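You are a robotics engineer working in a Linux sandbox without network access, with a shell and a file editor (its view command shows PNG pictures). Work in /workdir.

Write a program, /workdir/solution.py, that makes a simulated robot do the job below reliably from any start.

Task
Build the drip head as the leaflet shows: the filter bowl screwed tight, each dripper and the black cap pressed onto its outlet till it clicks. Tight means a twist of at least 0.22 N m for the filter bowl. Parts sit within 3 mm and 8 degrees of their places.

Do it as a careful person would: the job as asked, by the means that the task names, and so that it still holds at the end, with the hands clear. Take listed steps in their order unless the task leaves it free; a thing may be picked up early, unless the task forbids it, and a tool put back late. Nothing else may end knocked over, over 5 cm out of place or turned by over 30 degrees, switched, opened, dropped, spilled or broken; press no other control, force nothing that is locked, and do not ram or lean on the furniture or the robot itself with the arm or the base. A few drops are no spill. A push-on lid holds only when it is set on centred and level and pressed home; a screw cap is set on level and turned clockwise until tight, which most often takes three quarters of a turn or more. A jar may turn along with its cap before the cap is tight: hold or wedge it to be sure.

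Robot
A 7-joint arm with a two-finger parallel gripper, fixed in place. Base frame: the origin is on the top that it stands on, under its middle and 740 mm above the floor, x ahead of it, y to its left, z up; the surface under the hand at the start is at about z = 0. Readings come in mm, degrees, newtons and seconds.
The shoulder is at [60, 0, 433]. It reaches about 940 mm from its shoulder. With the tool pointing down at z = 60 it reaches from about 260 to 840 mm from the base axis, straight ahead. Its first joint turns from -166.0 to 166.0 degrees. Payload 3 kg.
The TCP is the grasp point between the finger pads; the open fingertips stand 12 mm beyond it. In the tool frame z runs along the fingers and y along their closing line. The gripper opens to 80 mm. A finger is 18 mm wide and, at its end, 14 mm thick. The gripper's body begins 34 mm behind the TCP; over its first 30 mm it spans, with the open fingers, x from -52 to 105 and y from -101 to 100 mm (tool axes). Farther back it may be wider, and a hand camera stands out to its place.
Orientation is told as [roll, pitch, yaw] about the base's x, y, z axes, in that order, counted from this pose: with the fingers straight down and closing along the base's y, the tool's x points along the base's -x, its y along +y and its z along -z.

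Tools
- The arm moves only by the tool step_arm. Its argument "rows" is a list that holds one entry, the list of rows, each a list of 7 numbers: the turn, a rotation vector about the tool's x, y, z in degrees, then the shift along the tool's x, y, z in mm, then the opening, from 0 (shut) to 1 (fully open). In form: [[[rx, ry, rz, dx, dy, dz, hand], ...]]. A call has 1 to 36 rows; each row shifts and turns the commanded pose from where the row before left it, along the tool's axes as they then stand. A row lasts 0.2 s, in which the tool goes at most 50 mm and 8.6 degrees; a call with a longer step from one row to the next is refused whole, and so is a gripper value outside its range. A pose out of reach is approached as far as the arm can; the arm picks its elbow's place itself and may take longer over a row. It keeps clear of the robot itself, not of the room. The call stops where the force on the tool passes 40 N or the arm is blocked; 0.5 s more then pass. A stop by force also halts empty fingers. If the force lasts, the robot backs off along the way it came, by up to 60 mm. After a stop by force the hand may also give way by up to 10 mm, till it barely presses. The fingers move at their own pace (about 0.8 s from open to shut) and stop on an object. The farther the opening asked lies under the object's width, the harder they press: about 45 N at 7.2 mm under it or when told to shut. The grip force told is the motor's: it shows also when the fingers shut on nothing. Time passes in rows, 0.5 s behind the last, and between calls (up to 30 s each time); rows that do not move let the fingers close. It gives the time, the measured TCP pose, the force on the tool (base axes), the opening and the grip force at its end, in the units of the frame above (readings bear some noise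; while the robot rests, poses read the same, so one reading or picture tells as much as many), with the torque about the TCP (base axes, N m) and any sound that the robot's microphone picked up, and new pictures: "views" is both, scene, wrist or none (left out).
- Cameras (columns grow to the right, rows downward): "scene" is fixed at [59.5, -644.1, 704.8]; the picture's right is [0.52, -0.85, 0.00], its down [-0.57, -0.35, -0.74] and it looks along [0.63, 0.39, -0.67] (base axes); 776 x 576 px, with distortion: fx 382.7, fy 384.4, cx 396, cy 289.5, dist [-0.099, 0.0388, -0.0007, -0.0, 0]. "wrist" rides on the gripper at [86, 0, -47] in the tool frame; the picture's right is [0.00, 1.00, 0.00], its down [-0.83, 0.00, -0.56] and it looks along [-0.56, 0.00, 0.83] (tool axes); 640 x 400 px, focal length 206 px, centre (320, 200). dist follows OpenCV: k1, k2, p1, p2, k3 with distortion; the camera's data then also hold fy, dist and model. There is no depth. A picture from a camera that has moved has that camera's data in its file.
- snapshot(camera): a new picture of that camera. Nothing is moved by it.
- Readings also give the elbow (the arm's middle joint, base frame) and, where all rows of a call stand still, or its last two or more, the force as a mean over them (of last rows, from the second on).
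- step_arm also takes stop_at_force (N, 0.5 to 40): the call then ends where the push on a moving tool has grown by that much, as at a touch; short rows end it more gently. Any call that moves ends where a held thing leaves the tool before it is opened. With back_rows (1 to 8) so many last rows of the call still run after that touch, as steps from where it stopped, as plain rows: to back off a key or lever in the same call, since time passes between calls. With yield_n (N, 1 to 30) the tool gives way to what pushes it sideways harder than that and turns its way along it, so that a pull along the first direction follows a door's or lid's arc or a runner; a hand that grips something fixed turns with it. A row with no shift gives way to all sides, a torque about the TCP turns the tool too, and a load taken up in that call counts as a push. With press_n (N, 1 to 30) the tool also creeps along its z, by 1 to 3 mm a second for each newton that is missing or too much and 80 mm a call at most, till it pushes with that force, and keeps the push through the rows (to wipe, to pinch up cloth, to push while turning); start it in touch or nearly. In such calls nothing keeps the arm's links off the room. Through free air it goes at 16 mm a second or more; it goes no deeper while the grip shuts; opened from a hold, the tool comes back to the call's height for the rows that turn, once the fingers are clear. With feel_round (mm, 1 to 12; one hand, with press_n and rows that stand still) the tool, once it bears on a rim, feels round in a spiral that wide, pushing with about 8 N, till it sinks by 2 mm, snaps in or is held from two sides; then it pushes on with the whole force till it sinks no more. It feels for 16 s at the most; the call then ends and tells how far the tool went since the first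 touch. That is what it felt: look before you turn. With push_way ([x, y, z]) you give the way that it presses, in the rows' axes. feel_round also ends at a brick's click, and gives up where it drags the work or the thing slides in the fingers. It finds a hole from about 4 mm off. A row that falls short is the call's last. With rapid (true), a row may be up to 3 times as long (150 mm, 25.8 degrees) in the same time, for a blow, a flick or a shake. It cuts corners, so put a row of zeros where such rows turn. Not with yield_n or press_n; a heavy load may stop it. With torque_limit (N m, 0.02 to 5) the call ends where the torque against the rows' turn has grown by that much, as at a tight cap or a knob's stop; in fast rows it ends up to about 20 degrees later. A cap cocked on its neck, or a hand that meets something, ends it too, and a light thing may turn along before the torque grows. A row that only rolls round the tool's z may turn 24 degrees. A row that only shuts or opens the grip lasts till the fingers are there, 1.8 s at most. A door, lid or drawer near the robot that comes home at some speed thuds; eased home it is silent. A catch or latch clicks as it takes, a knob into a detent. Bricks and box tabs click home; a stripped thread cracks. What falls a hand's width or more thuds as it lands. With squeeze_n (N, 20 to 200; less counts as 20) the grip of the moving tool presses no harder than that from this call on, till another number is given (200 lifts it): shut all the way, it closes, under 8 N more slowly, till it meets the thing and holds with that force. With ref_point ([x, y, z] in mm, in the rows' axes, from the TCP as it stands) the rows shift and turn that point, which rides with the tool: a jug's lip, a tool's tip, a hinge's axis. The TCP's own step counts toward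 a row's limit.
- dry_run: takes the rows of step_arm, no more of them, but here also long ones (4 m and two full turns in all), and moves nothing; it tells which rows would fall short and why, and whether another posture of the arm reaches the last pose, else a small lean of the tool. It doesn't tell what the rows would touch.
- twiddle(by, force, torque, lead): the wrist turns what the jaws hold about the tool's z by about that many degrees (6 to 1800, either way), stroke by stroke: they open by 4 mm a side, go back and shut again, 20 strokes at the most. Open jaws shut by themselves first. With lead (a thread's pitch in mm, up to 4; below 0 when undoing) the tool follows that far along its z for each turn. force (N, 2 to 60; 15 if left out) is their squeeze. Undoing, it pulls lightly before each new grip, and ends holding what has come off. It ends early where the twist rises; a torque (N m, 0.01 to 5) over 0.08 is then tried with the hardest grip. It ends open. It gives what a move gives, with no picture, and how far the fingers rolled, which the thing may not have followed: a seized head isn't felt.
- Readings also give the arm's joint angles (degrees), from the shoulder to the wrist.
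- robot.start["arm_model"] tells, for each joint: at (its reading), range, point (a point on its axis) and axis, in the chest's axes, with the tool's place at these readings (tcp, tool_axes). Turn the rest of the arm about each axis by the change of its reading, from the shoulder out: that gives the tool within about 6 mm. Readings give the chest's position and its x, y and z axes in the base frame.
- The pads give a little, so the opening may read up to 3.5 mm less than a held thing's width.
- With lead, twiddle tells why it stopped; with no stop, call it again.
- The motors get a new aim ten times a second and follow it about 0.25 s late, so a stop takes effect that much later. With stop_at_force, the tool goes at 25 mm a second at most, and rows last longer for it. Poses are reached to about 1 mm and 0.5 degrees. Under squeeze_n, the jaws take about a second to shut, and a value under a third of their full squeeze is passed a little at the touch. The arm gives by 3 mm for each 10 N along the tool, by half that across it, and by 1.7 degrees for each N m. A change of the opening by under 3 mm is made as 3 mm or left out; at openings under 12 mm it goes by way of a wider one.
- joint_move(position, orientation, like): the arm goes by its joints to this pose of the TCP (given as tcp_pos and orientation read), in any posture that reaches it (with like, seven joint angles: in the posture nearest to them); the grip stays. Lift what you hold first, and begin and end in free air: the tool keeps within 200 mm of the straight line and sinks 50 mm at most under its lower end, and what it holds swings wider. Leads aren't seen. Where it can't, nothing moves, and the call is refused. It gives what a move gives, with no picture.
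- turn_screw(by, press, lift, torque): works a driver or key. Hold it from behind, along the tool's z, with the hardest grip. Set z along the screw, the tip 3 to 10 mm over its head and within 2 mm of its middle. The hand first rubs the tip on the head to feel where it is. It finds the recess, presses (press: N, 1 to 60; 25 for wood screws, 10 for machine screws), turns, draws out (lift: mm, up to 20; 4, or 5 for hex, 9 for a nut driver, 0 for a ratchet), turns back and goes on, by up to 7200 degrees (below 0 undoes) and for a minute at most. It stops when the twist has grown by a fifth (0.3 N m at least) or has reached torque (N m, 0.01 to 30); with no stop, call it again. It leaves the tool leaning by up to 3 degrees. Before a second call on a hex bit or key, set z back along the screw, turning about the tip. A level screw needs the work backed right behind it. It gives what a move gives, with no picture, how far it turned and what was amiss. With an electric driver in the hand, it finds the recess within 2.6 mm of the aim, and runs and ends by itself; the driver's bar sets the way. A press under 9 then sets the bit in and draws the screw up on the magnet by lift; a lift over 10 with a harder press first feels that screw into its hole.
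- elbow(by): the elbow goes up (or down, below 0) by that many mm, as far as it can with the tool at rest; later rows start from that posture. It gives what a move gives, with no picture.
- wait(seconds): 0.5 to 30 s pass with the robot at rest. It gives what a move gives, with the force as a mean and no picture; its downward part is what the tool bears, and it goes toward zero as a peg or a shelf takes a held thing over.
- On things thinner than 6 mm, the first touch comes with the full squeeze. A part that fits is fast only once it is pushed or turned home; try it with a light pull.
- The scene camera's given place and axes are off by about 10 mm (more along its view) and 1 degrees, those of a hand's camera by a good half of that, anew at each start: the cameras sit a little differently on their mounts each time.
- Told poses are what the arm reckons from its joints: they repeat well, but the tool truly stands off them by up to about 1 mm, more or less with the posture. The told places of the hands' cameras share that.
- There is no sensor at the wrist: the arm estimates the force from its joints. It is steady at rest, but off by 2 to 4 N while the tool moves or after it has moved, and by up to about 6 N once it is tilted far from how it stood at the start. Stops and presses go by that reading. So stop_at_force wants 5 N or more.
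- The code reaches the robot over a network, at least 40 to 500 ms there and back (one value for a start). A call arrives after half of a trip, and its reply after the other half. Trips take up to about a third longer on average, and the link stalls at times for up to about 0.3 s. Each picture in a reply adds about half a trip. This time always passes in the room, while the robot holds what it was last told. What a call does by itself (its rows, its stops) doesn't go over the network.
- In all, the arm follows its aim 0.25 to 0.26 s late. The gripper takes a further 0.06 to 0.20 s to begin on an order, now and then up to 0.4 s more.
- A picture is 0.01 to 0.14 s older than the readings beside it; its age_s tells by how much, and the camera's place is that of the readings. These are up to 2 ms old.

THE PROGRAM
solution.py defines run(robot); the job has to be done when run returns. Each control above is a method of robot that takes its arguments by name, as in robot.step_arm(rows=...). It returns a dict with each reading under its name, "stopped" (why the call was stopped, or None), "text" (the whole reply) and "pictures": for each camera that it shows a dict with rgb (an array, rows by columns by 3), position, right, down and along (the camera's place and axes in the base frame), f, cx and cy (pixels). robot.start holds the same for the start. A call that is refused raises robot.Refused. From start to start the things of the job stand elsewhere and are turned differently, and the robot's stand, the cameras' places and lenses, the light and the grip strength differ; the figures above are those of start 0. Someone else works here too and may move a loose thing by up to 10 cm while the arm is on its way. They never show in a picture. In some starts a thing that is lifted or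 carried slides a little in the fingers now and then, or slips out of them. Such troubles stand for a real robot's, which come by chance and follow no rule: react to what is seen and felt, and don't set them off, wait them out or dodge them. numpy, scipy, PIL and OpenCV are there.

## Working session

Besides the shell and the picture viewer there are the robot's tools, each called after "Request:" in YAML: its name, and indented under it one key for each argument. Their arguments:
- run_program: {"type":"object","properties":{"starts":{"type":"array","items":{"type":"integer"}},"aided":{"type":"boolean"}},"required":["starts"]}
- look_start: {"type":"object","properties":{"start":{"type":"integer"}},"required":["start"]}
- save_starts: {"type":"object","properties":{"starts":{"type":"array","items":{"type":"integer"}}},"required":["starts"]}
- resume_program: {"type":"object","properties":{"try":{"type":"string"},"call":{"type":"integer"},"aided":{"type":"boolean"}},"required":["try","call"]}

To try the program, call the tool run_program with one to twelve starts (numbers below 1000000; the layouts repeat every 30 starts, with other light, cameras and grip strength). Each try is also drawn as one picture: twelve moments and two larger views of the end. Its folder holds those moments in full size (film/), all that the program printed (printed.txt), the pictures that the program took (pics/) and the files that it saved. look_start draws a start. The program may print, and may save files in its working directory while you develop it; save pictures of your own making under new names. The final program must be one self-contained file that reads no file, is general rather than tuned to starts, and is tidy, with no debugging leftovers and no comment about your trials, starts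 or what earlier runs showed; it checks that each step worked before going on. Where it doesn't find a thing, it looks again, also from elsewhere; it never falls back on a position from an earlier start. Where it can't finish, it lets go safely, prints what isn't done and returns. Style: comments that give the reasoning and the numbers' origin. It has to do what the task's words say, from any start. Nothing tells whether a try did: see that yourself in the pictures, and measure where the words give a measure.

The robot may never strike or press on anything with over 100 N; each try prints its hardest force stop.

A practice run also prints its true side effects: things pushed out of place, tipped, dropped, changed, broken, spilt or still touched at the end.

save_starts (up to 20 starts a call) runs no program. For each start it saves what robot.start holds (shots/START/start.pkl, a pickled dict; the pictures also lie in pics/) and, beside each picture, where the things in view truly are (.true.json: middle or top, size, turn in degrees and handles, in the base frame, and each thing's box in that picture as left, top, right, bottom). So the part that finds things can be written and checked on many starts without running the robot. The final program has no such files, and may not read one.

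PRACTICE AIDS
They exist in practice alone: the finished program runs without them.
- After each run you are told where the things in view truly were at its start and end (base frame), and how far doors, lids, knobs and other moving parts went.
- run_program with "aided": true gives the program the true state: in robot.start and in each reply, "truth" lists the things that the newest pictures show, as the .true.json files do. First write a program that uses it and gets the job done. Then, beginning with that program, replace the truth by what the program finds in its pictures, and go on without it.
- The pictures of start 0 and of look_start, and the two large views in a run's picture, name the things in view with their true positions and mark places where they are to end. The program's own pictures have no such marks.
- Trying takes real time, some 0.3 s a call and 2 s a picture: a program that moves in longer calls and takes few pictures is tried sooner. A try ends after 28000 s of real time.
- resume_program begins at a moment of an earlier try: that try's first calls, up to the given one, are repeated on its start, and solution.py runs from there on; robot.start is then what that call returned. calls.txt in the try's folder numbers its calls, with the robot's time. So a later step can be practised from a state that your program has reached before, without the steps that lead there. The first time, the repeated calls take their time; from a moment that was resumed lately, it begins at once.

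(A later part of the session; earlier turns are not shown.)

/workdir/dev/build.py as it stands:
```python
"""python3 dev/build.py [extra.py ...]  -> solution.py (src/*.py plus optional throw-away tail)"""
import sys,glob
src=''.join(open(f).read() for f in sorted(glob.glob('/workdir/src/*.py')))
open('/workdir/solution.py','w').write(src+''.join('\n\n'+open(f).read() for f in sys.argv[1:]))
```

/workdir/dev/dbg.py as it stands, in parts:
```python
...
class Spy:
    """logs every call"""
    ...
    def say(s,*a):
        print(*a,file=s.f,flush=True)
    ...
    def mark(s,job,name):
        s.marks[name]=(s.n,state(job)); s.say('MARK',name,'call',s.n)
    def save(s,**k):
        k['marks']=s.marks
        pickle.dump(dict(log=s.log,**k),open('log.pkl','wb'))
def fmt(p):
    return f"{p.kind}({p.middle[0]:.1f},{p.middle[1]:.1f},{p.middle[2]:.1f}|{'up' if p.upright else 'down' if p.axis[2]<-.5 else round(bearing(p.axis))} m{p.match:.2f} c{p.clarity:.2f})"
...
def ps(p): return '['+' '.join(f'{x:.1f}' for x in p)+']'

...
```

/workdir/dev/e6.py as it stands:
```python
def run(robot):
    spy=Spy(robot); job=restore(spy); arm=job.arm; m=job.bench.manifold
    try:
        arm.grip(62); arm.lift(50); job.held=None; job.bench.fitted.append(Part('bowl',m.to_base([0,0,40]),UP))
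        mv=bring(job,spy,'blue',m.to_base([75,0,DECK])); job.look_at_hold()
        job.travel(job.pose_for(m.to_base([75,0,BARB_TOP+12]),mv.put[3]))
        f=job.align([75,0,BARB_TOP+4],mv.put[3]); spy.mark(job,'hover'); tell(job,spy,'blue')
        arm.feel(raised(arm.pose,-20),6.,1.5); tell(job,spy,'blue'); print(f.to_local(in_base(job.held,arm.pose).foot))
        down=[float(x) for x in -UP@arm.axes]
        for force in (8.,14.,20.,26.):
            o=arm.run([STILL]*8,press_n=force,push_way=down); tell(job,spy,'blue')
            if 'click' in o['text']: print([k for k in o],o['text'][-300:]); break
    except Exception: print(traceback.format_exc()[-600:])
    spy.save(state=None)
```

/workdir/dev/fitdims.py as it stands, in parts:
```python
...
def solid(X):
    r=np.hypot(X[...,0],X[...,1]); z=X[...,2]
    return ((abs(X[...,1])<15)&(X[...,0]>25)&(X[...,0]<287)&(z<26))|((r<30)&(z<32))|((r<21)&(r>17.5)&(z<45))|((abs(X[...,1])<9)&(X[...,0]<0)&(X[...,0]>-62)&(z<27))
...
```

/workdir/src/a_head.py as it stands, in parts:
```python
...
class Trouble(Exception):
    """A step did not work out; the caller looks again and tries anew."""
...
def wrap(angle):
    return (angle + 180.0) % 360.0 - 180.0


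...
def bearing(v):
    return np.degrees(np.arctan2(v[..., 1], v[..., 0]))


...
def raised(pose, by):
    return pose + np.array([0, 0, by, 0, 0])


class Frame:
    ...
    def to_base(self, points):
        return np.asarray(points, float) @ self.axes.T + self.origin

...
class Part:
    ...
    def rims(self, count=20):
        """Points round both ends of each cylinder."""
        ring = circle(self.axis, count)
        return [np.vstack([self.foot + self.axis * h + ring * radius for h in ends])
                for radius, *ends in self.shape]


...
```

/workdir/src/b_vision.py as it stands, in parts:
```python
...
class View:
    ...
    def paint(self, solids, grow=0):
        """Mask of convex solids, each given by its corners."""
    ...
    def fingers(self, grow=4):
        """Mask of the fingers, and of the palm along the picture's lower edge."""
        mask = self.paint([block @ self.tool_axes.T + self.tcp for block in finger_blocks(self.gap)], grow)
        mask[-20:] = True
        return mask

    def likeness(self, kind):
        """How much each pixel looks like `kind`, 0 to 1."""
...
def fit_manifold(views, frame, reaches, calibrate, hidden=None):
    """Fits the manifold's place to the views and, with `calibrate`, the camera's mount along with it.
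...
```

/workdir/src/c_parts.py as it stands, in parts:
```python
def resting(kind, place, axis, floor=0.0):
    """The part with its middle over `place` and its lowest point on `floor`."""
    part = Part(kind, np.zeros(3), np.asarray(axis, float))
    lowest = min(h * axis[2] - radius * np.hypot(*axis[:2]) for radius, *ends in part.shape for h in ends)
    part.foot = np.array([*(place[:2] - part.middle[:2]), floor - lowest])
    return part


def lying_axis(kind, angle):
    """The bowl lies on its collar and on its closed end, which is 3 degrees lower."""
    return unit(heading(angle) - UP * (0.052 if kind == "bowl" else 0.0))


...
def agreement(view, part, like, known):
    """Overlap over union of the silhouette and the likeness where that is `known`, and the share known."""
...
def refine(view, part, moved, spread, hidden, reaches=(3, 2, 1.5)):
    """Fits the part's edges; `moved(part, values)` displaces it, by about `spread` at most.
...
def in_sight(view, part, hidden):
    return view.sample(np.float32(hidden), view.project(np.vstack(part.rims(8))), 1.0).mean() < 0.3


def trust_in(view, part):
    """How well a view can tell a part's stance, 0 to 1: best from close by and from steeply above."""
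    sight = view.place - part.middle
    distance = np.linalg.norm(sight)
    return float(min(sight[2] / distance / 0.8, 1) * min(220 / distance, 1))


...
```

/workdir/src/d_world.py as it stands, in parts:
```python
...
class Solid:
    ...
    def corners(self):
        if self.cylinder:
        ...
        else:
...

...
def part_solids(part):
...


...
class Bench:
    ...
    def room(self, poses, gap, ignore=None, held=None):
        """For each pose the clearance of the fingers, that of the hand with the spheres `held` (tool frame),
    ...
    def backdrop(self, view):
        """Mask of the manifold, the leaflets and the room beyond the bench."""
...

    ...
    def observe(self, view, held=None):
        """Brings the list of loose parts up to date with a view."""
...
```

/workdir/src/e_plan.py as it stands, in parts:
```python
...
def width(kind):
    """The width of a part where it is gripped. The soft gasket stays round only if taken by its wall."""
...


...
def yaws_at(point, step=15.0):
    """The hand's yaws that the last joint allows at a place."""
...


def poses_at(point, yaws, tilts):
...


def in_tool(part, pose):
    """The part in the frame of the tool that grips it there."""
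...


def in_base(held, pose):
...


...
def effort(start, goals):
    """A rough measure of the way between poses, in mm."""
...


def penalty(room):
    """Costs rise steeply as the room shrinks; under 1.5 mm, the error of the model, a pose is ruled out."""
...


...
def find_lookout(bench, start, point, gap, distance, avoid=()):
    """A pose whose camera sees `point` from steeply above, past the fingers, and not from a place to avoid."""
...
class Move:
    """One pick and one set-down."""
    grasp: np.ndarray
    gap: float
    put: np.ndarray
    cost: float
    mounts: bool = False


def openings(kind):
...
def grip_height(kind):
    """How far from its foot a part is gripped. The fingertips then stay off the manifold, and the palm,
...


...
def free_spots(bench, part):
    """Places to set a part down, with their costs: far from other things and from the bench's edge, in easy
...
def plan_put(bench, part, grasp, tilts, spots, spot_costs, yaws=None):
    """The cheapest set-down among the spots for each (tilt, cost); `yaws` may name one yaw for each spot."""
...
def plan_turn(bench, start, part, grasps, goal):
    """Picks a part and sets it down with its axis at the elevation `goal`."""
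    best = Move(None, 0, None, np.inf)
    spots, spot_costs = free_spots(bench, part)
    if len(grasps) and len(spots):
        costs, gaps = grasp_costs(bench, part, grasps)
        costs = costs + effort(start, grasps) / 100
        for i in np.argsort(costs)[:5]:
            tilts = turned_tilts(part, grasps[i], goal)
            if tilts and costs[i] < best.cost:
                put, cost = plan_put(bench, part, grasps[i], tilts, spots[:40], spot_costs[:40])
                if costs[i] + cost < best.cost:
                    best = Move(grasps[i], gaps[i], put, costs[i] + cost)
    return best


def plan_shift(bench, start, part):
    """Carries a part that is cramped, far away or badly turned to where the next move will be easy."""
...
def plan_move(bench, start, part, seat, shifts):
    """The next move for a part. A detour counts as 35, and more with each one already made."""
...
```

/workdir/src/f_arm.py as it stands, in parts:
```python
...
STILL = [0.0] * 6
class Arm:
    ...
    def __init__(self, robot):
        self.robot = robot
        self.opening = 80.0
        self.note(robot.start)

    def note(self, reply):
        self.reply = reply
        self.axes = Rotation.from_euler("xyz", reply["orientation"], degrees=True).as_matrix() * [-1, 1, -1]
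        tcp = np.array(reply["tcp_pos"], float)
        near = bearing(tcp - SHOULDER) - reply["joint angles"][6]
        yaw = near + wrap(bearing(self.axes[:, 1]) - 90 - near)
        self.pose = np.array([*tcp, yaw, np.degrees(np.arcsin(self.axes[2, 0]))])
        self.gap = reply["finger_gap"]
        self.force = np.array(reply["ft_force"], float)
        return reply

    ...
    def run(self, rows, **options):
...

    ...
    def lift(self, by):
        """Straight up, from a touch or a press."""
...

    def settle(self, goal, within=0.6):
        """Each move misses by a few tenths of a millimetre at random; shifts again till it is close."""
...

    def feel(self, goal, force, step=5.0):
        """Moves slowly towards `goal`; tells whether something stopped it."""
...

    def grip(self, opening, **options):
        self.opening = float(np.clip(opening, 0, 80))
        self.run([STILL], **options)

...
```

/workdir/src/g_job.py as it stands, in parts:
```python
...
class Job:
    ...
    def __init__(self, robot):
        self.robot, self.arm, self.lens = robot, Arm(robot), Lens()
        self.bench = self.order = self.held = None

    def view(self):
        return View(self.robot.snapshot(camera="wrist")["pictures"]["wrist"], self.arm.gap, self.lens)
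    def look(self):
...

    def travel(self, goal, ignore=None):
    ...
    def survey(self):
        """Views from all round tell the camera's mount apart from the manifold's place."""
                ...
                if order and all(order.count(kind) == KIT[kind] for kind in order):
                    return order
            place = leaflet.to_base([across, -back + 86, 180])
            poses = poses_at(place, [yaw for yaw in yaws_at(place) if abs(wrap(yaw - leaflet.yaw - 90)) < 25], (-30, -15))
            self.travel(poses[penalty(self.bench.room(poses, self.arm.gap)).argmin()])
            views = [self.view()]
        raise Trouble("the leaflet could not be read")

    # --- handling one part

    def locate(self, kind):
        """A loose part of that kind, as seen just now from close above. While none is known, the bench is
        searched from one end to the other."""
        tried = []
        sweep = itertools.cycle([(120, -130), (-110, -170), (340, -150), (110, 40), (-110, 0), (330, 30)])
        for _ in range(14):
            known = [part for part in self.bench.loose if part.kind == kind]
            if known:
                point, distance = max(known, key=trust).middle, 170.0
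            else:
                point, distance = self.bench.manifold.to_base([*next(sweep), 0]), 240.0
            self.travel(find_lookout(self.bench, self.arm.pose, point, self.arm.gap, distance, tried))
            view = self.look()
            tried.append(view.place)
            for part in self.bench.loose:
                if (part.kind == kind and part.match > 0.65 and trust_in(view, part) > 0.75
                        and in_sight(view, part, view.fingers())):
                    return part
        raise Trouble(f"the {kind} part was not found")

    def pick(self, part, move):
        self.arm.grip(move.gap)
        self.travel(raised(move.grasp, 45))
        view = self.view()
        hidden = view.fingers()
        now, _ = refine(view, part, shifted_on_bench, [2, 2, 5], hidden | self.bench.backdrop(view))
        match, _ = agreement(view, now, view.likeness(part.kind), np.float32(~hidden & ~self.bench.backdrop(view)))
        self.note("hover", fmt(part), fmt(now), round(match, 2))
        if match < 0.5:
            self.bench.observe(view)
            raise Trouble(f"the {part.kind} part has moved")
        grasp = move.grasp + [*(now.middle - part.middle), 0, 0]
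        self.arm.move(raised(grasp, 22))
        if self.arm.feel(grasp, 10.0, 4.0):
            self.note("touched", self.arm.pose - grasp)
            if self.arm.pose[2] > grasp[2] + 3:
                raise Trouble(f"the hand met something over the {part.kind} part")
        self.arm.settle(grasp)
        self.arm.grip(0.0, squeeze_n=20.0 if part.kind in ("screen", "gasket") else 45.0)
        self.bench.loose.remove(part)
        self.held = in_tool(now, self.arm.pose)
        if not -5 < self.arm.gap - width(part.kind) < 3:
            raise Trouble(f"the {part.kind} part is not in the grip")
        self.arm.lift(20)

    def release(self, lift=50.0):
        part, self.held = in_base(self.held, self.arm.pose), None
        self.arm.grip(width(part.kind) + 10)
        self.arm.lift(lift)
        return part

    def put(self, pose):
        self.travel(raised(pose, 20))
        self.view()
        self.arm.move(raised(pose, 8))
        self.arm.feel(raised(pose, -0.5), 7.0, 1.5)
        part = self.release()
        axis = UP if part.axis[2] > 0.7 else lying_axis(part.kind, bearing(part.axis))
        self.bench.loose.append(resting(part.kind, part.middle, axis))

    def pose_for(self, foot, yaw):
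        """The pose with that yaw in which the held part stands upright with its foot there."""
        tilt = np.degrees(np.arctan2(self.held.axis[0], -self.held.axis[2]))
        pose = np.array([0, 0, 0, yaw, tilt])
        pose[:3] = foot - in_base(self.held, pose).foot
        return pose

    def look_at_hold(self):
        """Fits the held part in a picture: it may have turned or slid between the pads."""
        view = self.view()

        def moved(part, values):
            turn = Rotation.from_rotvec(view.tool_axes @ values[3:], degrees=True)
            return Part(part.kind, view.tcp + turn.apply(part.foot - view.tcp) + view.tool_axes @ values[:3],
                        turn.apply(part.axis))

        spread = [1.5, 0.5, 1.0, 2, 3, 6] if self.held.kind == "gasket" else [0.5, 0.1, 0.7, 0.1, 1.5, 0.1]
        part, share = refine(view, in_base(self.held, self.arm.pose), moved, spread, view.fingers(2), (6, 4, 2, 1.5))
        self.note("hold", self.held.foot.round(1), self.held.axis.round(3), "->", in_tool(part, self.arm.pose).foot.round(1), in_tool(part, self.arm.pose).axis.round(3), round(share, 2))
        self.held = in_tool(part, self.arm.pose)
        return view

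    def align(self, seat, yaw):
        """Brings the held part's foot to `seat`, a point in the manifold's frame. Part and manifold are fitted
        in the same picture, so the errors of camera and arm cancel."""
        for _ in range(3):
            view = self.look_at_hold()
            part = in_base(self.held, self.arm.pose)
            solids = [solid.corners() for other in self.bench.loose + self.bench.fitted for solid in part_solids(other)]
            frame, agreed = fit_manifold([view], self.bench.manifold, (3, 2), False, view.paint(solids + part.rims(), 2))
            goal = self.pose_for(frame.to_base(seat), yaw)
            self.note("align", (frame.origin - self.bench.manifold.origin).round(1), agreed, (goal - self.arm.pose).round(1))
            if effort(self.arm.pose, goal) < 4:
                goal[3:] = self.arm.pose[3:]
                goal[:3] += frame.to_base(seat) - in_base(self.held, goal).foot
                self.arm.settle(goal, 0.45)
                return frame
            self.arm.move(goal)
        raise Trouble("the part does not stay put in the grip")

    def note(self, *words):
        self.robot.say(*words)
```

```bash
cd /workdir && for r in 027 028; do echo "== $r"; cut -c1-300 runs/${r}_start2/log.txt | tail -22; done; echo == 029;  cut -c1-360 runs/029_start2/log.txt | tail -18
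```

```text
== 027
#181 step_arm 5  t442.9 [636.3, 47.9, 91.6] [0.1, -0.5, -68.8] F [-2.3, -1.2, 2.9] T [0.15, -0.01, 0.02] gap 51.0 26.1 q [32, 45, -25, 115, 37, 28, 49] 
#182 step_arm 5  t445.1 [636.0, 47.9, 91.3] [0.1, -0.4, -88.9] F [-2.0, -1.5, 4.7] T [-0.06, 0.24, -0.02] gap 51.0 26.0 q [35, 46, -28, 115, 42, 29, 66] 
#183 step_arm 5  t447.1 [635.8, 48.0, 91.1] [0.1, -0.1, -109.0] F [-1.2, -1.5, 8.5] T [-0.02, 0.52, 0.0] gap 51.0 25.3 q [38, 47, -30, 114, 46, 31, 84] 
#184 snap 2
#185 step_arm 1  t450.5 [635.8, 48.1, 91.0] [0.1, 0.0, -109.1] F [1.9, -0.1, 1.5] T [0.18, 0.3, 0.02] gap 60.0 0.2 q [38, 47, -30, 114, 46, 31, 84] mean force: [2.02, -0.11, 1.71]
#186 step_arm 23  t456.1 [637.0, 48.1, 89.1] [0.0, -0.3, 31.2] F [0.1, 0.0, 0.6] T [0.1, -0.07, -0.05] gap 60.0 0.1 q [11, 41, -6, 117, 10, 22, -33] mean force: [0.23, -0.34, 0.56]
#187 step_arm 1  t458.2 [636.8, 48.5, 89.0] [0.0, -0.3, 31.2] F [0.1, -0.1, -0.1] T [-0.7, -0.43, 0.03] gap 50.7 26.2 q [11, 41, -6, 117, 10, 22, -33] mean force: [0.03, -0.27, 0.61]
#188 step_arm 5  t460.3 [636.8, 48.3, 88.8] [0.0, -0.3, 11.1] F [-1.2, 0.5, 3.1] T [-0.35, -0.08, -0.15] gap 50.7 25.8 q [15, 41, -9, 117, 16, 23, -17] 
#189 step_arm 5  t462.4 [636.9, 48.2, 88.7] [0.0, -0.4, -8.8] F [2.1, 1.8, 2.2] T [-0.11, 0.23, -0.1] gap 50.7 25.6 q [19, 42, -13, 117, 21, 24, -1] 
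#190 step_arm 5  t464.4 [636.6, 48.3, 88.5] [0.0, -0.5, -28.8] F [-0.4, 1.1, 2.9] T [-0.18, 0.29, -0.06] gap 50.7 25.5 q [23, 42, -16, 116, 26, 24, 16] 
#191 step_arm 5  t466.5 [636.4, 48.2, 88.3] [0.1, -0.4, -48.9] F [-1.4, 2.4, 5.3] T [-0.45, 0.03, 0.05] gap 50.7 26.0 q [27, 43, -20, 116, 31, 26, 33] 
#192 step_arm 5  t468.5 [636.3, 48.1, 88.1] [0.1, -0.3, -69.0] F [-2.4, -0.3, 6.2] T [-0.27, 0.57, -0.08] gap 50.7 26.2 q [31, 45, -24, 115, 37, 28, 49] 
#193 step_arm 5  t470.5 [636.2, 47.9, 87.9] [0.2, -0.1, -88.8] F [-1.5, 0.1, 5.2] T [-0.22, 0.31, -0.01] gap 50.7 25.8 q [34, 46, -27, 115, 42, 29, 66] 
#194 step_arm 5  t472.6 [635.9, 48.0, 87.7] [0.2, 0.2, -108.9] F [-4.9, 2.3, 5.2] T [-0.26, 0.18, 0.1] gap 50.7 26.4 q [37, 47, -30, 114, 46, 30, 84] 
#195 snap 3
#196 step_arm 1  t475.8 [635.9, 48.0, 87.6] [0.2, 0.3, -109.0] F [0.6, 1.8, 1.1] T [-0.11, 0.04, 0.07] gap 59.7 0.1 q [37, 47, -30, 114, 46, 30, 83] mean force: [0.6, 1.79, 1.16]
#197 step_arm 23  t481.4 [636.9, 48.2, 86.8] [0.0, -0.2, 31.2] F [0.3, 1.1, 2.1] T [0.03, 0.0, 0.07] gap 59.7 0.2 q [11, 41, -5, 117, 9, 22, -33] mean force: [0.01, 1.01, 1.77]
#198 step_arm 1  t483.5 [636.7, 48.7, 86.7] [0.0, -0.2, 31.2] F [1.7, -0.5, 2.4] T [-0.43, 0.06, 0.03] gap 50.1 26.0 q [11, 41, -5, 117, 9, 22, -33] mean force: [0.69, 1.1, 1.91]
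#199 step_arm 5  t485.6 [636.8, 48.5, 86.5] [0.0, -0.2, 11.1] F [0.3, 0.6, 2.9] T [0.17, -0.22, -0.09] gap 50.1 25.9 q [15, 42, -9, 117, 15, 23, -17] 
#200 step_arm 5  t487.7 [636.8, 48.3, 86.3] [-0.1, -0.1, -7.4] F [1.4, -0.6, 0.4] T [-0.22, 0.28, 0.75] gap 50.1 26.0 q [18, 42, -12, 116, 20, 24, -2] 
#201 snap 4
MARK snug call 201
== 028
#158 step_arm 4  t496.5 [637.0, 48.4, 86.2] [0.0, -0.3, 1.2] F [0.5, 0.9, 0.2] T [0.28, 0.02, -0.05] gap 50.1 26.1 q [17, 42, -10, 116, 18, 23, -9] mean force: [0.96, 1.32, 0.64]
#159 step_arm 4  t498.3 [637.0, 48.3, 86.2] [0.0, -0.3, -0.6] F [2.5, 2.0, 1.1] T [0.32, -0.01, -0.02] gap 50.1 25.9 q [17, 42, -11, 116, 18, 23, -7] mean force: [1.65, 1.59, 1.61]
#160 step_arm 4  t500.2 [637.0, 48.3, 86.2] [0.0, -0.3, -2.7] F [2.3, 1.7, 1.3] T [-0.41, 0.41, -0.05] gap 50.1 25.9 q [17, 42, -11, 116, 19, 23, -6] mean force: [1.61, 1.47, 1.43]
#161 snap 2
#162 step_arm 4  t502.8 [637.0, 48.3, 86.1] [0.1, -0.2, -4.5] F [1.9, -0.6, 1.5] T [1.01, 0.12, 0.13] gap 50.1 25.9 q [18, 42, -11, 116, 19, 23, -4] mean force: [1.43, 0.09, 1.86]
#163 step_arm 4  t504.8 [637.0, 48.3, 85.9] [0.0, -0.2, -6.2] F [1.3, 0.0, 2.6] T [0.83, -0.08, 0.43] gap 50.1 26.3 q [18, 42, -12, 116, 20, 23, -3] mean force: [1.46, 0.82, 3.09]
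#164 step_arm 4  t506.6 [636.9, 48.3, 85.8] [-0.1, -0.1, -7.8] F [2.0, 0.4, 2.3] T [0.74, -0.07, 0.58] gap 50.1 26.2 q [18, 42, -12, 116, 20, 24, -1] mean force: [2.12, 1.18, 2.9]
#165 snap 3
#166 step_arm 4  t510.1 [636.7, 48.3, 85.9] [0.0, 0.0, -9.9] F [0.5, 1.8, 2.3] T [0.04, 0.3, 0.52] gap 50.4 25.7 q [19, 42, -12, 116, 21, 24, 0] mean force: [1.58, 1.1, 2.23]
#167 step_arm 4  t511.9 [636.8, 48.2, 86.2] [0.0, 0.0, -11.6] F [1.5, 0.5, 1.2] T [-0.5, 0.32, 0.45] gap 50.7 26.2 q [19, 42, -13, 116, 21, 24, 2] mean force: [1.28, -0.13, 1.38]
#168 step_arm 4  t513.7 [636.8, 48.2, 86.5] [0.0, 0.1, -13.3] F [0.3, 0.6, 0.4] T [-0.13, 0.13, 0.69] gap 50.7 25.8 q [20, 42, -13, 116, 22, 24, 3] mean force: [-0.11, 0.13, 0.6]
#169 snap 4
#170 snap 5
#171 step_arm 1  t517.5 [637.1, 48.6, 86.5] [0.0, 0.1, -14.8] F [-0.1, 0.8, 0.5] T [0.05, -0.07, -0.13] gap 59.7 0.0 q [20, 42, -13, 116, 22, 24, 5] mean force: [-0.33, 0.61, 0.29]
#172 snap 6
#173 step_arm 1  t520.5 [636.8, 48.3, 85.6] [0.0, 0.1, -14.7] F [-0.4, 0.1, 1.1] T [0.86, -0.33, 0.11] gap 50.7 25.6 q [20, 42, -13, 116, 22, 24, 4] mean force: [0.6, 0.77, 1.02]
#174 step_arm 3  t522.2 [636.8, 48.3, 85.7] [0.1, 0.1, -14.3] F [0.7, 0.7, 0.8] T [0.61, -0.27, 0.12] gap 50.7 25.9 q [20, 42, -13, 116, 22, 24, 4] mean force: [0.04, 0.61, 1.04]
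#175 snap 7
#176 step_arm 3  t524.6 [637.0, 48.3, 85.6] [0.1, -0.3, -13.6] F [1.1, 1.0, 2.0] T [-0.54, 0.3, -0.46] gap 50.7 25.9 q [19, 42, -13, 116, 22, 24, 3] mean force: [1.3, 0.5, 1.39]
#177 snap 8
#178 step_arm 3  t527.1 [637.0, 48.3, 85.6] [0.0, -0.3, -13.0] F [4.5, -0.2, 0.7] T [0.59, -0.27, 0.06] gap 50.7 25.5 q [19, 42, -13, 116, 22, 23, 3] mean force: [4.17, -0.44, 0.77]
#179 snap 9
== 029
#215 snap 11
hold [-6.9  0.3 15.2] [ 0.38  -0.    -0.925] -> [-7.1  0.3 15.4] [ 0.378  0.    -0.926] 0.4
align [ 0.2 -0.2 -0.2] 32 [-0.  -1.3  0.2 -0.  -0. ]
#216 step_arm 2  t658.9 [630.9, 122.6, 68.0] [-0.2, 22.2, 57.2] F [-0.4, 0.9, 1.3] T [0.15, -0.06, 0.05] gap 19.2 26.2 q [30, 51, -16, 101, -3, 47, -37] 
#217 step_arm 2  t660.4 [631.0, 122.3, 69.0] [-0.2, 22.2, 57.2] F [-0.8, 0.4, 1.5] T [0.2, -0.1, -0.03] gap 19.2 25.9 q [30, 50, -16, 101, -3, 47, -37] 
#218 step_arm 2  t661.8 [630.7, 122.6, 68.5] [-0.2, 22.2, 57.2] F [-0.9, -1.0, 1.6] T [0.34, -0.16, 0.01] gap 19.2 25.9 q [30, 50, -16, 101, -3, 47, -37] 
MARK hover call 218
#219 snap 12
#220 step_arm 14 {'stop_at_force': 6.0} t665.3 [630.9, 123.4, 60.4] [-0.3, 22.1, 57.2] F [3.0, 0.8, -0.1] T [0.16, -0.09, -0.03] gap 19.2 26.0 q [30, 52, -15, 100, -2, 47, -37] stopped in row 8: the force on the tool changed by as much as was asked; the commanded pose now lies on the row's line, as far along as the tool got
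#221 snap 13
#222 step_arm 8 {'press_n': 8.0, 'push_way': [-0.37622426313936574, 0.004851270400019647, 0.9265159302466135]} t668.9 [631.0, 123.3, 53.5] [-0.2, 22.1, 57.2] F [1.2, -0.1, 10.0] T [0.35, 0.09, 0.06] gap 19.2 26.6 q [30, 53, -15, 100, -2, 46, -37] mean force: [2.65, 0.42, 5.55]
#223 snap 14
#224 step_arm 8 {'press_n': 14.0, 'push_way': [-0.37622426313936574, 0.004851270400019647, 0.9265159302466135]} t672.4 [631.3, 123.3, 53.4] [-0.3, 22.0, 57.2] F [0.6, 0.1, 11.2] T [0.39, 0.04, 0.05] gap 19.2 25.8 q [30, 53, -15, 100, -2, 46, -37] mean force: [-0.6, -0.49, 13.24]
#225 snap 15
#226 step_arm 8 {'press_n': 20.0, 'push_way': [-0.37622426313936574, 0.004851270400019647, 0.9265159302466135]} t675.9 [631.4, 123.4, 53.2] [-0.2, 22.1, 57.2] F [-5.3, -1.8, 19.6] T [0.3, 0.07, 0.08] gap 19.2 26.0 q [30, 53, -15, 99, -2, 46, -36] mean force: [-5.03, -1.79, 19.36]
#227 snap 16
#228 step_arm 8 {'press_n': 26.0, 'push_way': [-0.37622426313936574, 0.004851270400019647, 0.9265159302466135]} t679.5 [631.4, 123.7, 52.1] [-0.2, 22.0, 57.1] F [-7.2, -1.4, 25.9] T [0.27, 0.08, 0.1] gap 19.5 26.0 q [30, 53, -15, 99, -2, 46, -36] mean force: [-6.77, -1.17, 25.03] | heard: snap
#229 snap 17
```

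```bash
cd /workdir && for r in 021 022 023; do echo "== $r"; cut -c1-300 runs/${r}_start2/log.txt | grep -v snap | head -16; done; tail -12 runs/029_start2/calls.txt | cut -c1-200; ls runs/029_start2
```

```text
== 021
#1 step_arm 1  t118.4 [633.6, 72.6, 94.6] [0.1, 5.2, -175.2] F [0.5, 0.7, 1.2] T [0.08, 0.0, -0.18] gap 49.2 0.0 q [-7, 40, 12, 120, -26, 17, -159] mean force: [0.52, 0.61, 1.1]
#2 step_arm 3  t120.0 [634.8, 48.3, 68.8] [0.1, 0.1, -176.0] F [-0.6, -0.2, 0.9] T [0.25, -0.09, -0.13] gap 49.2 0.0 q [-10, 45, 13, 115, -24, 23, -162] mean force: [-0.85, -0.25, 0.86]
#3 step_arm 12 {'press_n': 5.0} t123.5 [634.8, 48.0, 65.1] [0.0, 0.1, -176.0] F [0.1, 0.0, 4.1] T [0.25, 0.05, -0.02] gap 49.2 0.0 q [-10, 45, 13, 115, -25, 22, -162] mean force: [-0.06, -0.08, 3.67]
#5 step_arm 12 {'press_n': 9.0} t127.7 [635.0, 48.6, 61.1] [-0.1, 0.1, -175.9] F [-3.5, 0.8, 9.4] T [0.07, -0.01, 0.08] gap 49.2 0.0 q [-10, 46, 13, 114, -25, 22, -162] mean force: [-2.62, 0.77, 7.62]
#7 step_arm 12 {'press_n': 14.0} t131.9 [635.1, 48.9, 60.6] [0.2, 0.0, -176.0] F [-5.5, 0.8, 13.5] T [-0.06, 0.04, 0.05] gap 49.2 0.0 q [-10, 46, 13, 114, -25, 22, -162] mean force: [-5.48, 0.79, 13.47]
#9 step_arm 12 {'press_n': 20.0} t136.2 [635.2, 48.6, 57.1] [0.2, 0.0, -176.1] F [-7.3, -0.5, 18.2] T [-0.02, 0.08, 0.07] gap 49.2 0.0 q [-10, 46, 12, 114, -25, 22, -162] mean force: [-7.77, 0.49, 18.74]
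#11 step_arm 3  t138.7 [634.5, 47.1, 76.6] [0.1, 0.1, -176.0] F [1.4, 1.2, 1.2] T [0.04, 0.16, -0.04] gap 49.2 0.1 q [-11, 44, 14, 116, -25, 23, -162] mean force: [1.06, 1.04, 1.3]
== 022
#1 step_arm 1  t118.4 [633.6, 72.6, 94.6] [0.1, 5.2, -175.2] F [0.5, 0.7, 1.2] T [0.08, 0.0, -0.18] gap 49.2 0.0 q [-7, 40, 12, 120, -26, 17, -159] mean force: [0.52, 0.61, 1.1]
#2 step_arm 3  t120.0 [634.8, 48.3, 68.8] [0.1, 0.1, -176.0] F [-0.6, -0.2, 0.9] T [0.25, -0.09, -0.13] gap 49.2 0.0 q [-10, 45, 13, 115, -24, 23, -162] mean force: [-0.85, -0.25, 0.86]
#3 step_arm 12 {'press_n': 10.0} t123.5 [636.5, 48.1, 59.0] [0.1, 0.1, -175.7] F [1.0, -1.2, 10.3] T [0.23, 0.08, 0.06] gap 48.9 0.0 q [-10, 46, 13, 114, -26, 22, -162] mean force: [1.1, -1.04, 10.02]
#5 step_arm 12 {'press_n': 16.0} t127.7 [637.5, 48.0, 52.6] [0.1, 0.5, -175.8] F [-0.8, -0.3, 14.9] T [0.03, 0.12, 0.06] gap 48.9 0.1 q [-10, 47, 13, 114, -26, 21, -161] mean force: [-0.9, -0.2, 14.86]
#7 step_arm 12 {'press_n': 24.0} t131.9 [639.3, 48.4, 52.7] [0.0, 0.8, -175.1] F [-1.9, -2.7, 23.3] T [0.35, 0.07, 0.32] gap 48.9 0.1 q [-11, 48, 13, 113, -27, 21, -161] mean force: [-2.2, -2.59, 23.41]
#9 step_arm 12 {'press_n': 30.0} t136.2 [640.7, 48.6, 52.6] [0.0, 0.8, -175.0] F [-1.3, -1.0, 30.3] T [0.1, 0.11, 0.3] gap 49.2 0.2 q [-11, 48, 14, 113, -28, 22, -161] mean force: [-0.06, -0.14, 29.99]
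#11 step_arm 3  t138.6 [629.9, 46.9, 67.2] [0.0, -0.8, -176.8] F [1.9, 1.3, 1.0] T [0.07, 0.23, -0.1] gap 49.2 0.1 q [-12, 45, 15, 115, -27, 24, -160] mean force: [1.57, 1.2, 1.11]
== 023
#63 step_arm 3  t140.2 [629.5, 47.2, 97.2] [0.0, -0.6, -176.8] F [0.1, 2.0, 0.9] T [0.0, 0.09, -0.09] gap 21.3 0.1 q [-14, 41, 17, 118, -26, 26, -161] 
#64 step_arm 17  t144.8 [659.3, 147.6, 133.9] [-0.1, 15.0, 112.4] F [0.4, -0.3, -0.9] T [0.15, -0.15, 0.04] gap 16.2 0.0 q [24, 39, -8, 111, -19, 30, -78] mean force: [0.39, -0.2, -0.29]
PLAN screen(685.7,80.8,31.0|up m0.89 c1.00) [685.7 80.8 46.0 22.4 0.0] 40.0 [635.6 48.8 82.4 19.8 0.0] 5 True
#66 step_arm 1  t148.3 [659.3, 147.6, 133.9] [-0.1, 15.0, 112.4] F [0.3, -0.2, -1.0] T [0.14, -0.16, 0.04] gap 40.2 0.1 q [24, 39, -8, 111, -19, 30, -78] mean force: [0.29, -0.27, -0.93]
#67 step_arm 21  t153.6 [684.9, 80.7, 90.6] [0.0, 0.1, 22.3] F [-0.2, -1.1, 2.0] T [0.3, -0.03, 0.04] gap 40.2 0.0 q [19, 47, -11, 105, 16, 30, -26] mean force: [0.26, -1.28, 1.41]
hover screen(685.7,80.8,31.0|up m0.89 c1.00) screen(686.1,81.3,31.0|up m1.00 c0.00) 0.94
#69 step_arm 3  t156.2 [686.5, 81.7, 68.4] [0.0, 0.1, 22.3] F [-0.2, 0.0, 3.1] T [0.1, -0.13, 0.08] gap 40.2 0.0 q [18, 50, -10, 103, 17, 29, -26] mean force: [0.1, 0.01, 2.74]
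#70 step_arm 6 {'stop_at_force': 10.0} t158.3 [686.6, 81.3, 45.6] [0.0, 0.2, 22.3] F [1.4, 0.0, 2.7] T [0.18, 0.1, 0.01] gap 40.2 0.0 q [18, 53, -10, 101, 17, 28, -26] 
#71 step_arm 2  t159.9 [686.5, 81.3, 45.7] [0.0, 0.2, 22.3] F [1.3, -0.1, 2.6] T [0.18, 0.09, 0.01] gap 40.2 0.0 q [18, 53, -10, 101, 17, 28, -26] 
#72 step_arm 1 {'squeeze_n': 20.0} t161.7 [685.4, 80.9, 45.8] [0.0, 0.0, 22.2] F [0.3, -0.9, 0.6] T [0.26, 0.03, -0.06] gap 24.9 18.3 q [18, 53, -10, 101, 17, 27, -26] mean force: [0.28, -0.13, 1.27]
#73 step_arm 2  t163.3 [686.0, 80.6, 66.1] [0.0, 0.0, 22.3] F [-0.2, 1.6, -0.9] T [-0.01, 0.06, -0.02] gap 24.9 18.7 q [18, 50, -10, 103, 17, 28, -26] 
hold [-0.8  0.1 45.8] [ 0.  0. -1.] -> [-1.9  0.4 45.8] [ 0.034 -0.002 -0.999] 0.6
#75 step_arm 10  t167.4 [634.7, 48.9, 107.6] [0.0, 1.7, 19.8] F [-0.6, -1.2, 1.7] T [0.17, -0.06, 0.11] gap 24.9 18.1 q [19, 39, -13, 117, 17, 28, -26] mean force: [-0.4, -0.99, 1.47]
hold [-1.9  0.4 45.8] [ 0.034 -0.002 -0.999] -> [-3.3  0.3 45.8] [ 0.044 -0.002 -0.999] 0.5
align [ 1.3  0.4 -0.1] 120 [ 1.  -0.4 -7.9  0.   0.8]
#77 step_arm 3  t169.8 [636.0, 48.3, 99.7] [0.2, 2.4, 19.9] F [1.4, -1.9, 1.2] T [0.3, 0.16, -0.01] gap 24.9 17.9 q [19, 40, -13, 116, 17, 28, -26] mean force: [0.56, -1.26, 0.95]
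321 661.8 s step_arm
322 662.4 s snapshot
323 665.3 s step_arm
324 665.9 s snapshot
325 668.9 s step_arm
326 669.4 s snapshot
327 672.4 s step_arm
328 673.0 s snapshot
329 675.9 s step_arm
330 676.5 s snapshot
331 679.5 s step_arm
332 680.1 s snapshot
calls.txt
film
film.png
log.pkl
log.txt
pics
printed.txt
solution.py
```

```bash
cd /workdir && python3 - <<'EOF'
s=open('src/g_job.py').read()
head=s.split("    # --- handling one part")[0]
new=head+'''    # --- handling one part

    def locate(self, kind):
        """A loose part of that kind, as seen just now from close above. While none is known, the bench is
        searched: first where a part was last seen or lost, then from one end to the other."""
        tried = []
        sweep = self.bench.manifold.to_base([(120, -130, 0), (-110, -170, 0), (340, -150, 0),
                                             (110, 40, 0), (-110, 0, 0), (330, 30, 0)])
        sweep = itertools.cycle(([self.last_seen[kind]] if kind in self.last_seen else []) + list(sweep))
        for _ in range(16):
            known = [part for part in self.bench.loose if part.kind == kind]
            if known:
                point, distance = max(known, key=trust).middle, 170.0
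                self.last_seen[kind] = point
            else:
                point, distance = next(sweep) * [1, 1, 0], 240.0
            self.travel(find_lookout(self.bench, self.arm.pose, point, self.arm.gap, distance, tried))
            view = self.look()
            tried.append(view.place)
            for part in self.bench.loose:
                if (part.kind == kind and part.match > 0.65 and trust_in(view, part) > 0.75
                        and in_sight(view, part, view.fingers())):
                    return part
        raise Trouble(f"the {kind} part was not found")

    def pick(self, part, move):
        self.arm.grip(move.gap)
        self.travel(raised(move.grasp, 45))
        view = self.view()
        hidden = view.fingers() | self.bench.backdrop(view)
        now, _ = refine(view, part, shifted_on_bench, [2, 2, 5], hidden)
        match, _ = agreement(view, now, view.likeness(part.kind), np.float32(~hidden))
        self.note("hover", fmt(part), fmt(now), round(match, 2))
        if match < 0.5:
            self.bench.observe(view)
            raise Trouble(f"the {part.kind} part has moved")
        grasp = move.grasp + [*(now.middle - part.middle), 0, 0]
        self.arm.move(raised(grasp, 22))
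        if not self.arm.feel(grasp, 10.0, 4.0):
            self.arm.settle(grasp)
        elif self.arm.pose[2] > grasp[2] + 3:
            raise Trouble(f"the hand met something over the {part.kind} part")
        self.arm.grip(0.0, squeeze_n=20.0 if part.kind in ("screen", "gasket") else 45.0)
        if not -5 < self.arm.gap - width(part.kind) < (3 if move.square else 15):
            self.arm.grip(move.gap)
            raise Trouble(f"the {part.kind} part is not in the grip")
        self.bench.loose.remove(part)
        self.held = in_tool(now, self.arm.pose)
        self.arm.lift(20)
        self.check_grip()

    def check_grip(self):
        if self.arm.gap < width(self.held.kind) - 4:
            raise Trouble(f"the {self.held.kind} part slipped out")

    def release(self, lift=50.0):
        self.check_grip()
        part, self.held = in_base(self.held, self.arm.pose), None
        self.last_seen[part.kind] = part.middle
        self.arm.grip(max(self.arm.gap, width(part.kind)) + 10)
        self.arm.lift(lift)
        return part

    def put(self, pose):
        self.travel(raised(pose, 20))
        self.view()
        self.arm.move(raised(pose, 8))
        self.arm.feel(raised(pose, -0.5), 7.0, 1.5)
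        part = self.release()
        axis = UP if part.axis[2] > 0.7 else lying_axis(part.kind, bearing(part.axis))
        self.bench.loose.append(resting(part.kind, part.middle, axis))

    def recover(self):
        """After trouble: back up from whatever was touched, and set down what is still held."""
        self.arm.lift(40)
        if self.held is not None:
            part = in_base(self.held, self.arm.pose)
            self.last_seen[part.kind] = part.middle
            if self.arm.gap > width(part.kind) - 4:
                put, _ = plan_put(self.bench, part, self.arm.pose, [(self.arm.pose[4], 0.0)],
                                  *free_spots(self.bench, part))
                if put is None:
                    raise Trouble("no room to set the part down")
                self.put(put)
            self.held = None
        self.arm.grip(max(self.arm.opening, 20.0))

    # --- fitting the parts

    def pose_for(self, foot, yaw):
        """The pose with that yaw in which the held part stands upright with its foot there."""
        tilt = np.degrees(np.arctan2(self.held.axis[0], -self.held.axis[2]))
        pose = np.array([0, 0, 0, yaw, tilt])
        pose[:3] = foot - in_base(self.held, pose).foot
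        return pose

    def look_at_hold(self):
        """Fits the held part in a picture: it may have turned or slid between the pads."""
        self.check_grip()
        view = self.view()

        def moved(part, values):
            turn = Rotation.from_rotvec(view.tool_axes @ values[3:], degrees=True)
            return Part(part.kind, view.tcp + turn.apply(part.foot - view.tcp) + view.tool_axes @ values[:3],
                        turn.apply(part.axis))

        spread = [1.5, 0.5, 1.0, 2, 3, 6] if self.held.kind == "gasket" else [0.5, 0.1, 0.7, 0.1, 1.5, 0.1]
        part, share = refine(view, in_base(self.held, self.arm.pose), moved, spread, view.fingers(2), (6, 4, 2, 1.5))
        self.note("hold", self.held.foot.round(1), self.held.axis.round(3), "->", in_tool(part, self.arm.pose).foot.round(1), in_tool(part, self.arm.pose).axis.round(3), round(share, 2))
        self.held = in_tool(part, self.arm.pose)
        return view

    def align(self, seat, yaw):
        """Brings the held part's foot to `seat`, a point in the manifold's frame. Part and manifold are fitted
        in the same picture, so the errors of camera and arm cancel."""
        self.travel(self.pose_for(self.bench.manifold.to_base(seat) + UP * 8, yaw))
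        for _ in range(4):
            view = self.look_at_hold()
            part = in_base(self.held, self.arm.pose)
            solids = [solid.corners() for other in self.bench.loose + self.bench.fitted for solid in part_solids(other)]
            frame, agreed = fit_manifold([view], self.bench.manifold, (3, 2), False, view.paint(solids + part.rims(), 2))
            goal = self.pose_for(frame.to_base(seat), yaw)
            self.note("align", (frame.origin - self.bench.manifold.origin).round(1), agreed, (goal - self.arm.pose).round(1))
            if effort(self.arm.pose, goal) < 4:
                goal[3:] = self.arm.pose[3:]
                goal[:3] += frame.to_base(seat) - in_base(self.held, goal).foot
                self.arm.settle(goal, 0.45)
                self.robot.mark(self, "hover_%s_%d" % (self.held.kind, seat[0]))
                return frame
            self.arm.move(goal)
        raise Trouble("the part does not stay put in the grip")

    def foot_height(self):
        return in_base(self.held, self.arm.pose).foot[2]

    def seat_gasket(self, seat, yaw):
        """The inner finger cannot follow the ring down the neck, so the ring is let go just over it. It sticks
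        aslant, and the open fingers work it down, from two directions."""
        frame = self.align([0, 0, NECK_TOP + 3], yaw)
        self.release(25)
        self.view()
        opening = 2 * NECK_R + 5
        self.arm.grip(opening)
        poses = poses_at(frame.to_base([0, 0, DECK + 4 + FINGERTIP]), yaws_at(frame.origin), (0,))
        costs = penalty(np.maximum(self.bench.room(poses, opening), [PLENTY, 0, 0, 0]))
        flat = 0
        for turn in (0, 90, 0, 90, 45, 135):
            askew = abs(wrap(2 * (poses[:, 3] - yaw - turn))) / 2
            pose = raised(poses[np.argmin(costs + askew + effort(self.arm.pose, poses) / 20)], 16)
            self.travel(pose)
            self.arm.settle(pose)
            for force in (10.0, 16.0):
                self.arm.press(force, turns=(0, 0, 3, 3, -3, -3, -3, -3, 3, 3, 0, 0))
                height = self.arm.pose[2] - FINGERTIP - DECK
                if height < 5.2:
                    break
            self.arm.lift(20)
            self.note("gasket height", round(height, 1))
            self.view()
            flat = flat + 1 if 2 < height < 5.2 else 0
            if flat == 2:
                return
            if height < 2:
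                break
        raise Trouble("the gasket does not lie flat round the neck")

    def seat_screen(self, seat, yaw):
        self.align([0, 0, NECK_TOP + 4], yaw)
        self.arm.feel(raised(self.arm.pose, DECK - NECK_TOP - 7), 6.0, 1.5)
        self.note("screen foot", round(self.foot_height(), 1))
        if self.foot_height() > DECK + 5:
            self.arm.press(8.0, feel_round=3.0)
        if self.foot_height() > DECK + 5:
            raise Trouble("the screen does not go onto its peg")
        self.release(45)

    def seat_bowl(self, seat, _):
        """Sets the bowl on over the screen and screws it down in strokes."""
        first, last = stroke_range(self.bench, self.bench.manifold.to_base(seat) + UP * grip_height("bowl"))
        self.align([0, 0, DECK + SHAPES["screen"][0][2] + 6], first)
        self.arm.feel(raised(self.arm.pose, NECK_TOP + 6 - self.foot_height()), 10.0, 5.0)
        self.arm.feel(raised(self.arm.pose, -12), 6.0, 1.5)
        self.note("bowl foot", round(self.foot_height(), 1))
        self.check_grip()
        if self.foot_height() > NECK_TOP + 8:
            raise Trouble("the bowl does not go over the screen")
        start, turned, squeeze, tight = raised(self.arm.pose, -6), 0.0, 20.0, 0
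        self.arm.grip(0.0, squeeze_n=squeeze)
        self.held = None
        while tight < 2:
            if turned > 2200:
                raise Trouble("the bowl does not get tight")
            before = self.arm.pose[3]
            count = max(int((before - last) / 10 + 0.5), 1)
            self.arm.press(4.0, turns=[10] * count + [0, 0], torque_limit=0.35)
            turned += before - self.arm.pose[3]
            self.arm.run([STILL] * 2)
            self.note("turned", round(turned), self.arm.reply["ft_torque"][2], self.arm.pose[2])
            tight = tight + 1 if self.arm.reply["ft_torque"][2] > 0.3 else 0
            if tight == 1 or self.arm.pose[3] < last + 15:
                self.arm.grip(width("bowl") + 10)
                self.arm.move(start)
                self.arm.grip(0.0, squeeze_n=squeeze + 10 * (turned > 1400) + 10 * (turned > 1700))
        self.arm.grip(width("bowl") + 10)
        self.arm.lift(45)

    def seat_outlet(self, seat, yaw):
        self.align([*seat[:2], BARB_TOP + 4], yaw)
        self.arm.snaps = 0
        self.arm.press(27.0, feel_round=3.0)
        self.note("outlet foot", round(self.foot_height(), 1), self.arm.snaps)
        if not self.arm.snaps and self.foot_height() < DECK + 6:
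            self.arm.press(30.0, turns=[0] * 10)
        if not self.arm.snaps:
            raise Trouble(f"the {self.held.kind} part did not click")
        self.release(40)

    def fit(self, kind, seat):
        """Takes a part to its seat, a point in the manifold's frame, by way of the bench where it has to."""
        seating = {"gasket": self.seat_gasket, "screen": self.seat_screen, "bowl": self.seat_bowl}
        place, shifts, troubles = self.bench.manifold.to_base(seat), 0, []
        for _ in range(14):
            try:
                part = self.locate(kind)
                move = plan_move(self.bench, self.arm.pose, part, place, shifts)
                self.note("PLAN", fmt(part), ps(move.grasp), move.gap, ps(move.put), round(move.cost), move.mounts)
                self.pick(part, move)
                if move.mounts:
                    seating.get(kind, self.seat_outlet)(seat, move.put[3])
                    self.bench.fitted.append(Part(kind, place, UP))
                    return
                shifts += move.put[4] == move.grasp[4]
                self.put(move.put)
            except Trouble as trouble:
                self.note("TROUBLE", trouble)
                print("T:", trouble)
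                troubles.append(str(trouble))
                self.recover()
                if troubles.count(troubles[-1]) > 2:
                    break
        raise Trouble(troubles[-1] if troubles else f"the {kind} part could not be stood up")

    def build(self):
        self.survey()
        self.note(*[fmt(p) for p in self.bench.loose])
        steps = [("gasket", (0, 0, DECK)), ("screen", (0, 0, DECK)), ("bowl", (0, 0, DECK + 4))]
        for kind, seat in steps + [(kind, (x, 0, DECK)) for kind, x in zip(self.order, OUTLETS)]:
            self.robot.mark(self, "step%d" % len(self.bench.fitted))
            self.fit(kind, np.array(seat, float))

    def note(self, *words):
        self.robot.say(*words)
'''
new=new.replace("        self.bench = self.order = self.held = None\n","        self.bench = self.order = self.held = None\n        self.last_seen = {}\n")
open('src/g_job.py','w').write(new)

s=open('src/f_arm.py').read()
s=s.replace("        self.opening = 80.0\n","        self.opening, self.snaps = 80.0, 0\n")
s=s.replace('''        self.force = np.array(reply["ft_force"], float)
''','''        self.snaps += "snap" in reply["text"].partition("heard:")[2]
''')
s=s.replace('''    def grip(self, opening''','''    def press(self, force, turns=(0, 0), **options):
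        """Pushes straight down, while the hand rolls clockwise by the `turns`."""
        self.run([[0, 0, turn, 0, 0, 0] for turn in turns], press_n=force, push_way=list(-self.axes[2]), **options)

    def grip(self, opening''')
open('src/f_arm.py','w').write(s)

s=open('src/e_plan.py').read()
s=s.replace("    mounts: bool = False\n","    mounts: bool = False\n    square: bool = True     # the jaws come square to the part's axis\n")
s=s.replace("                best = Move(grasps[i], gaps[i], put, costs[i] + cost)\n    return best\n\n\ndef raising_places","                best = Move(grasps[i], gaps[i], put, costs[i] + cost, square=False)\n    return best\n\n\ndef raising_places")
s+='''

def stroke_range(bench, point):
    """The yaws between which the hand can screw at `point`: a third of a turn if there is room."""
    yaws = yaws_at(point, 10.0)
    costs = penalty(np.maximum(bench.room(poses_at(point, yaws, (0,)), 60.0), [PLENTY, 0, 0, 0]))
    costs += abs(yaws - yaws.mean()) / 50
    spans = [(costs[i:i + count + 1].max() + 60 / count, yaws[i + count], yaws[i])
             for count in (12, 9, 6, 4) for i in range(len(yaws) - count)]
    return min(spans)[1:]
'''
open('src/e_plan.py','w').write(s)
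open('dev/full.py','w').write('''def run(robot):
    spy=Spy(robot); job=Job(spy)
    try:
        job.build(); print('DONE')
    except Trouble as t: print('FAIL',t)
    except Exception: print(traceback.format_exc()[-500:])
    print('calls',spy.n,'clock',spy.last['clock'],'cpu',round(time.process_time()-spy.t0))
    spy.save()
''')
EOF
python3 dev/build.py dev/dbg.py dev/full.py && python3 -c "import ast;ast.parse(open('solution.py').read())"; du -sh runs; df -h . | tail -1
```

```text
575M	runs
/dev/vda        252G  2.1G   80G   3% /
```

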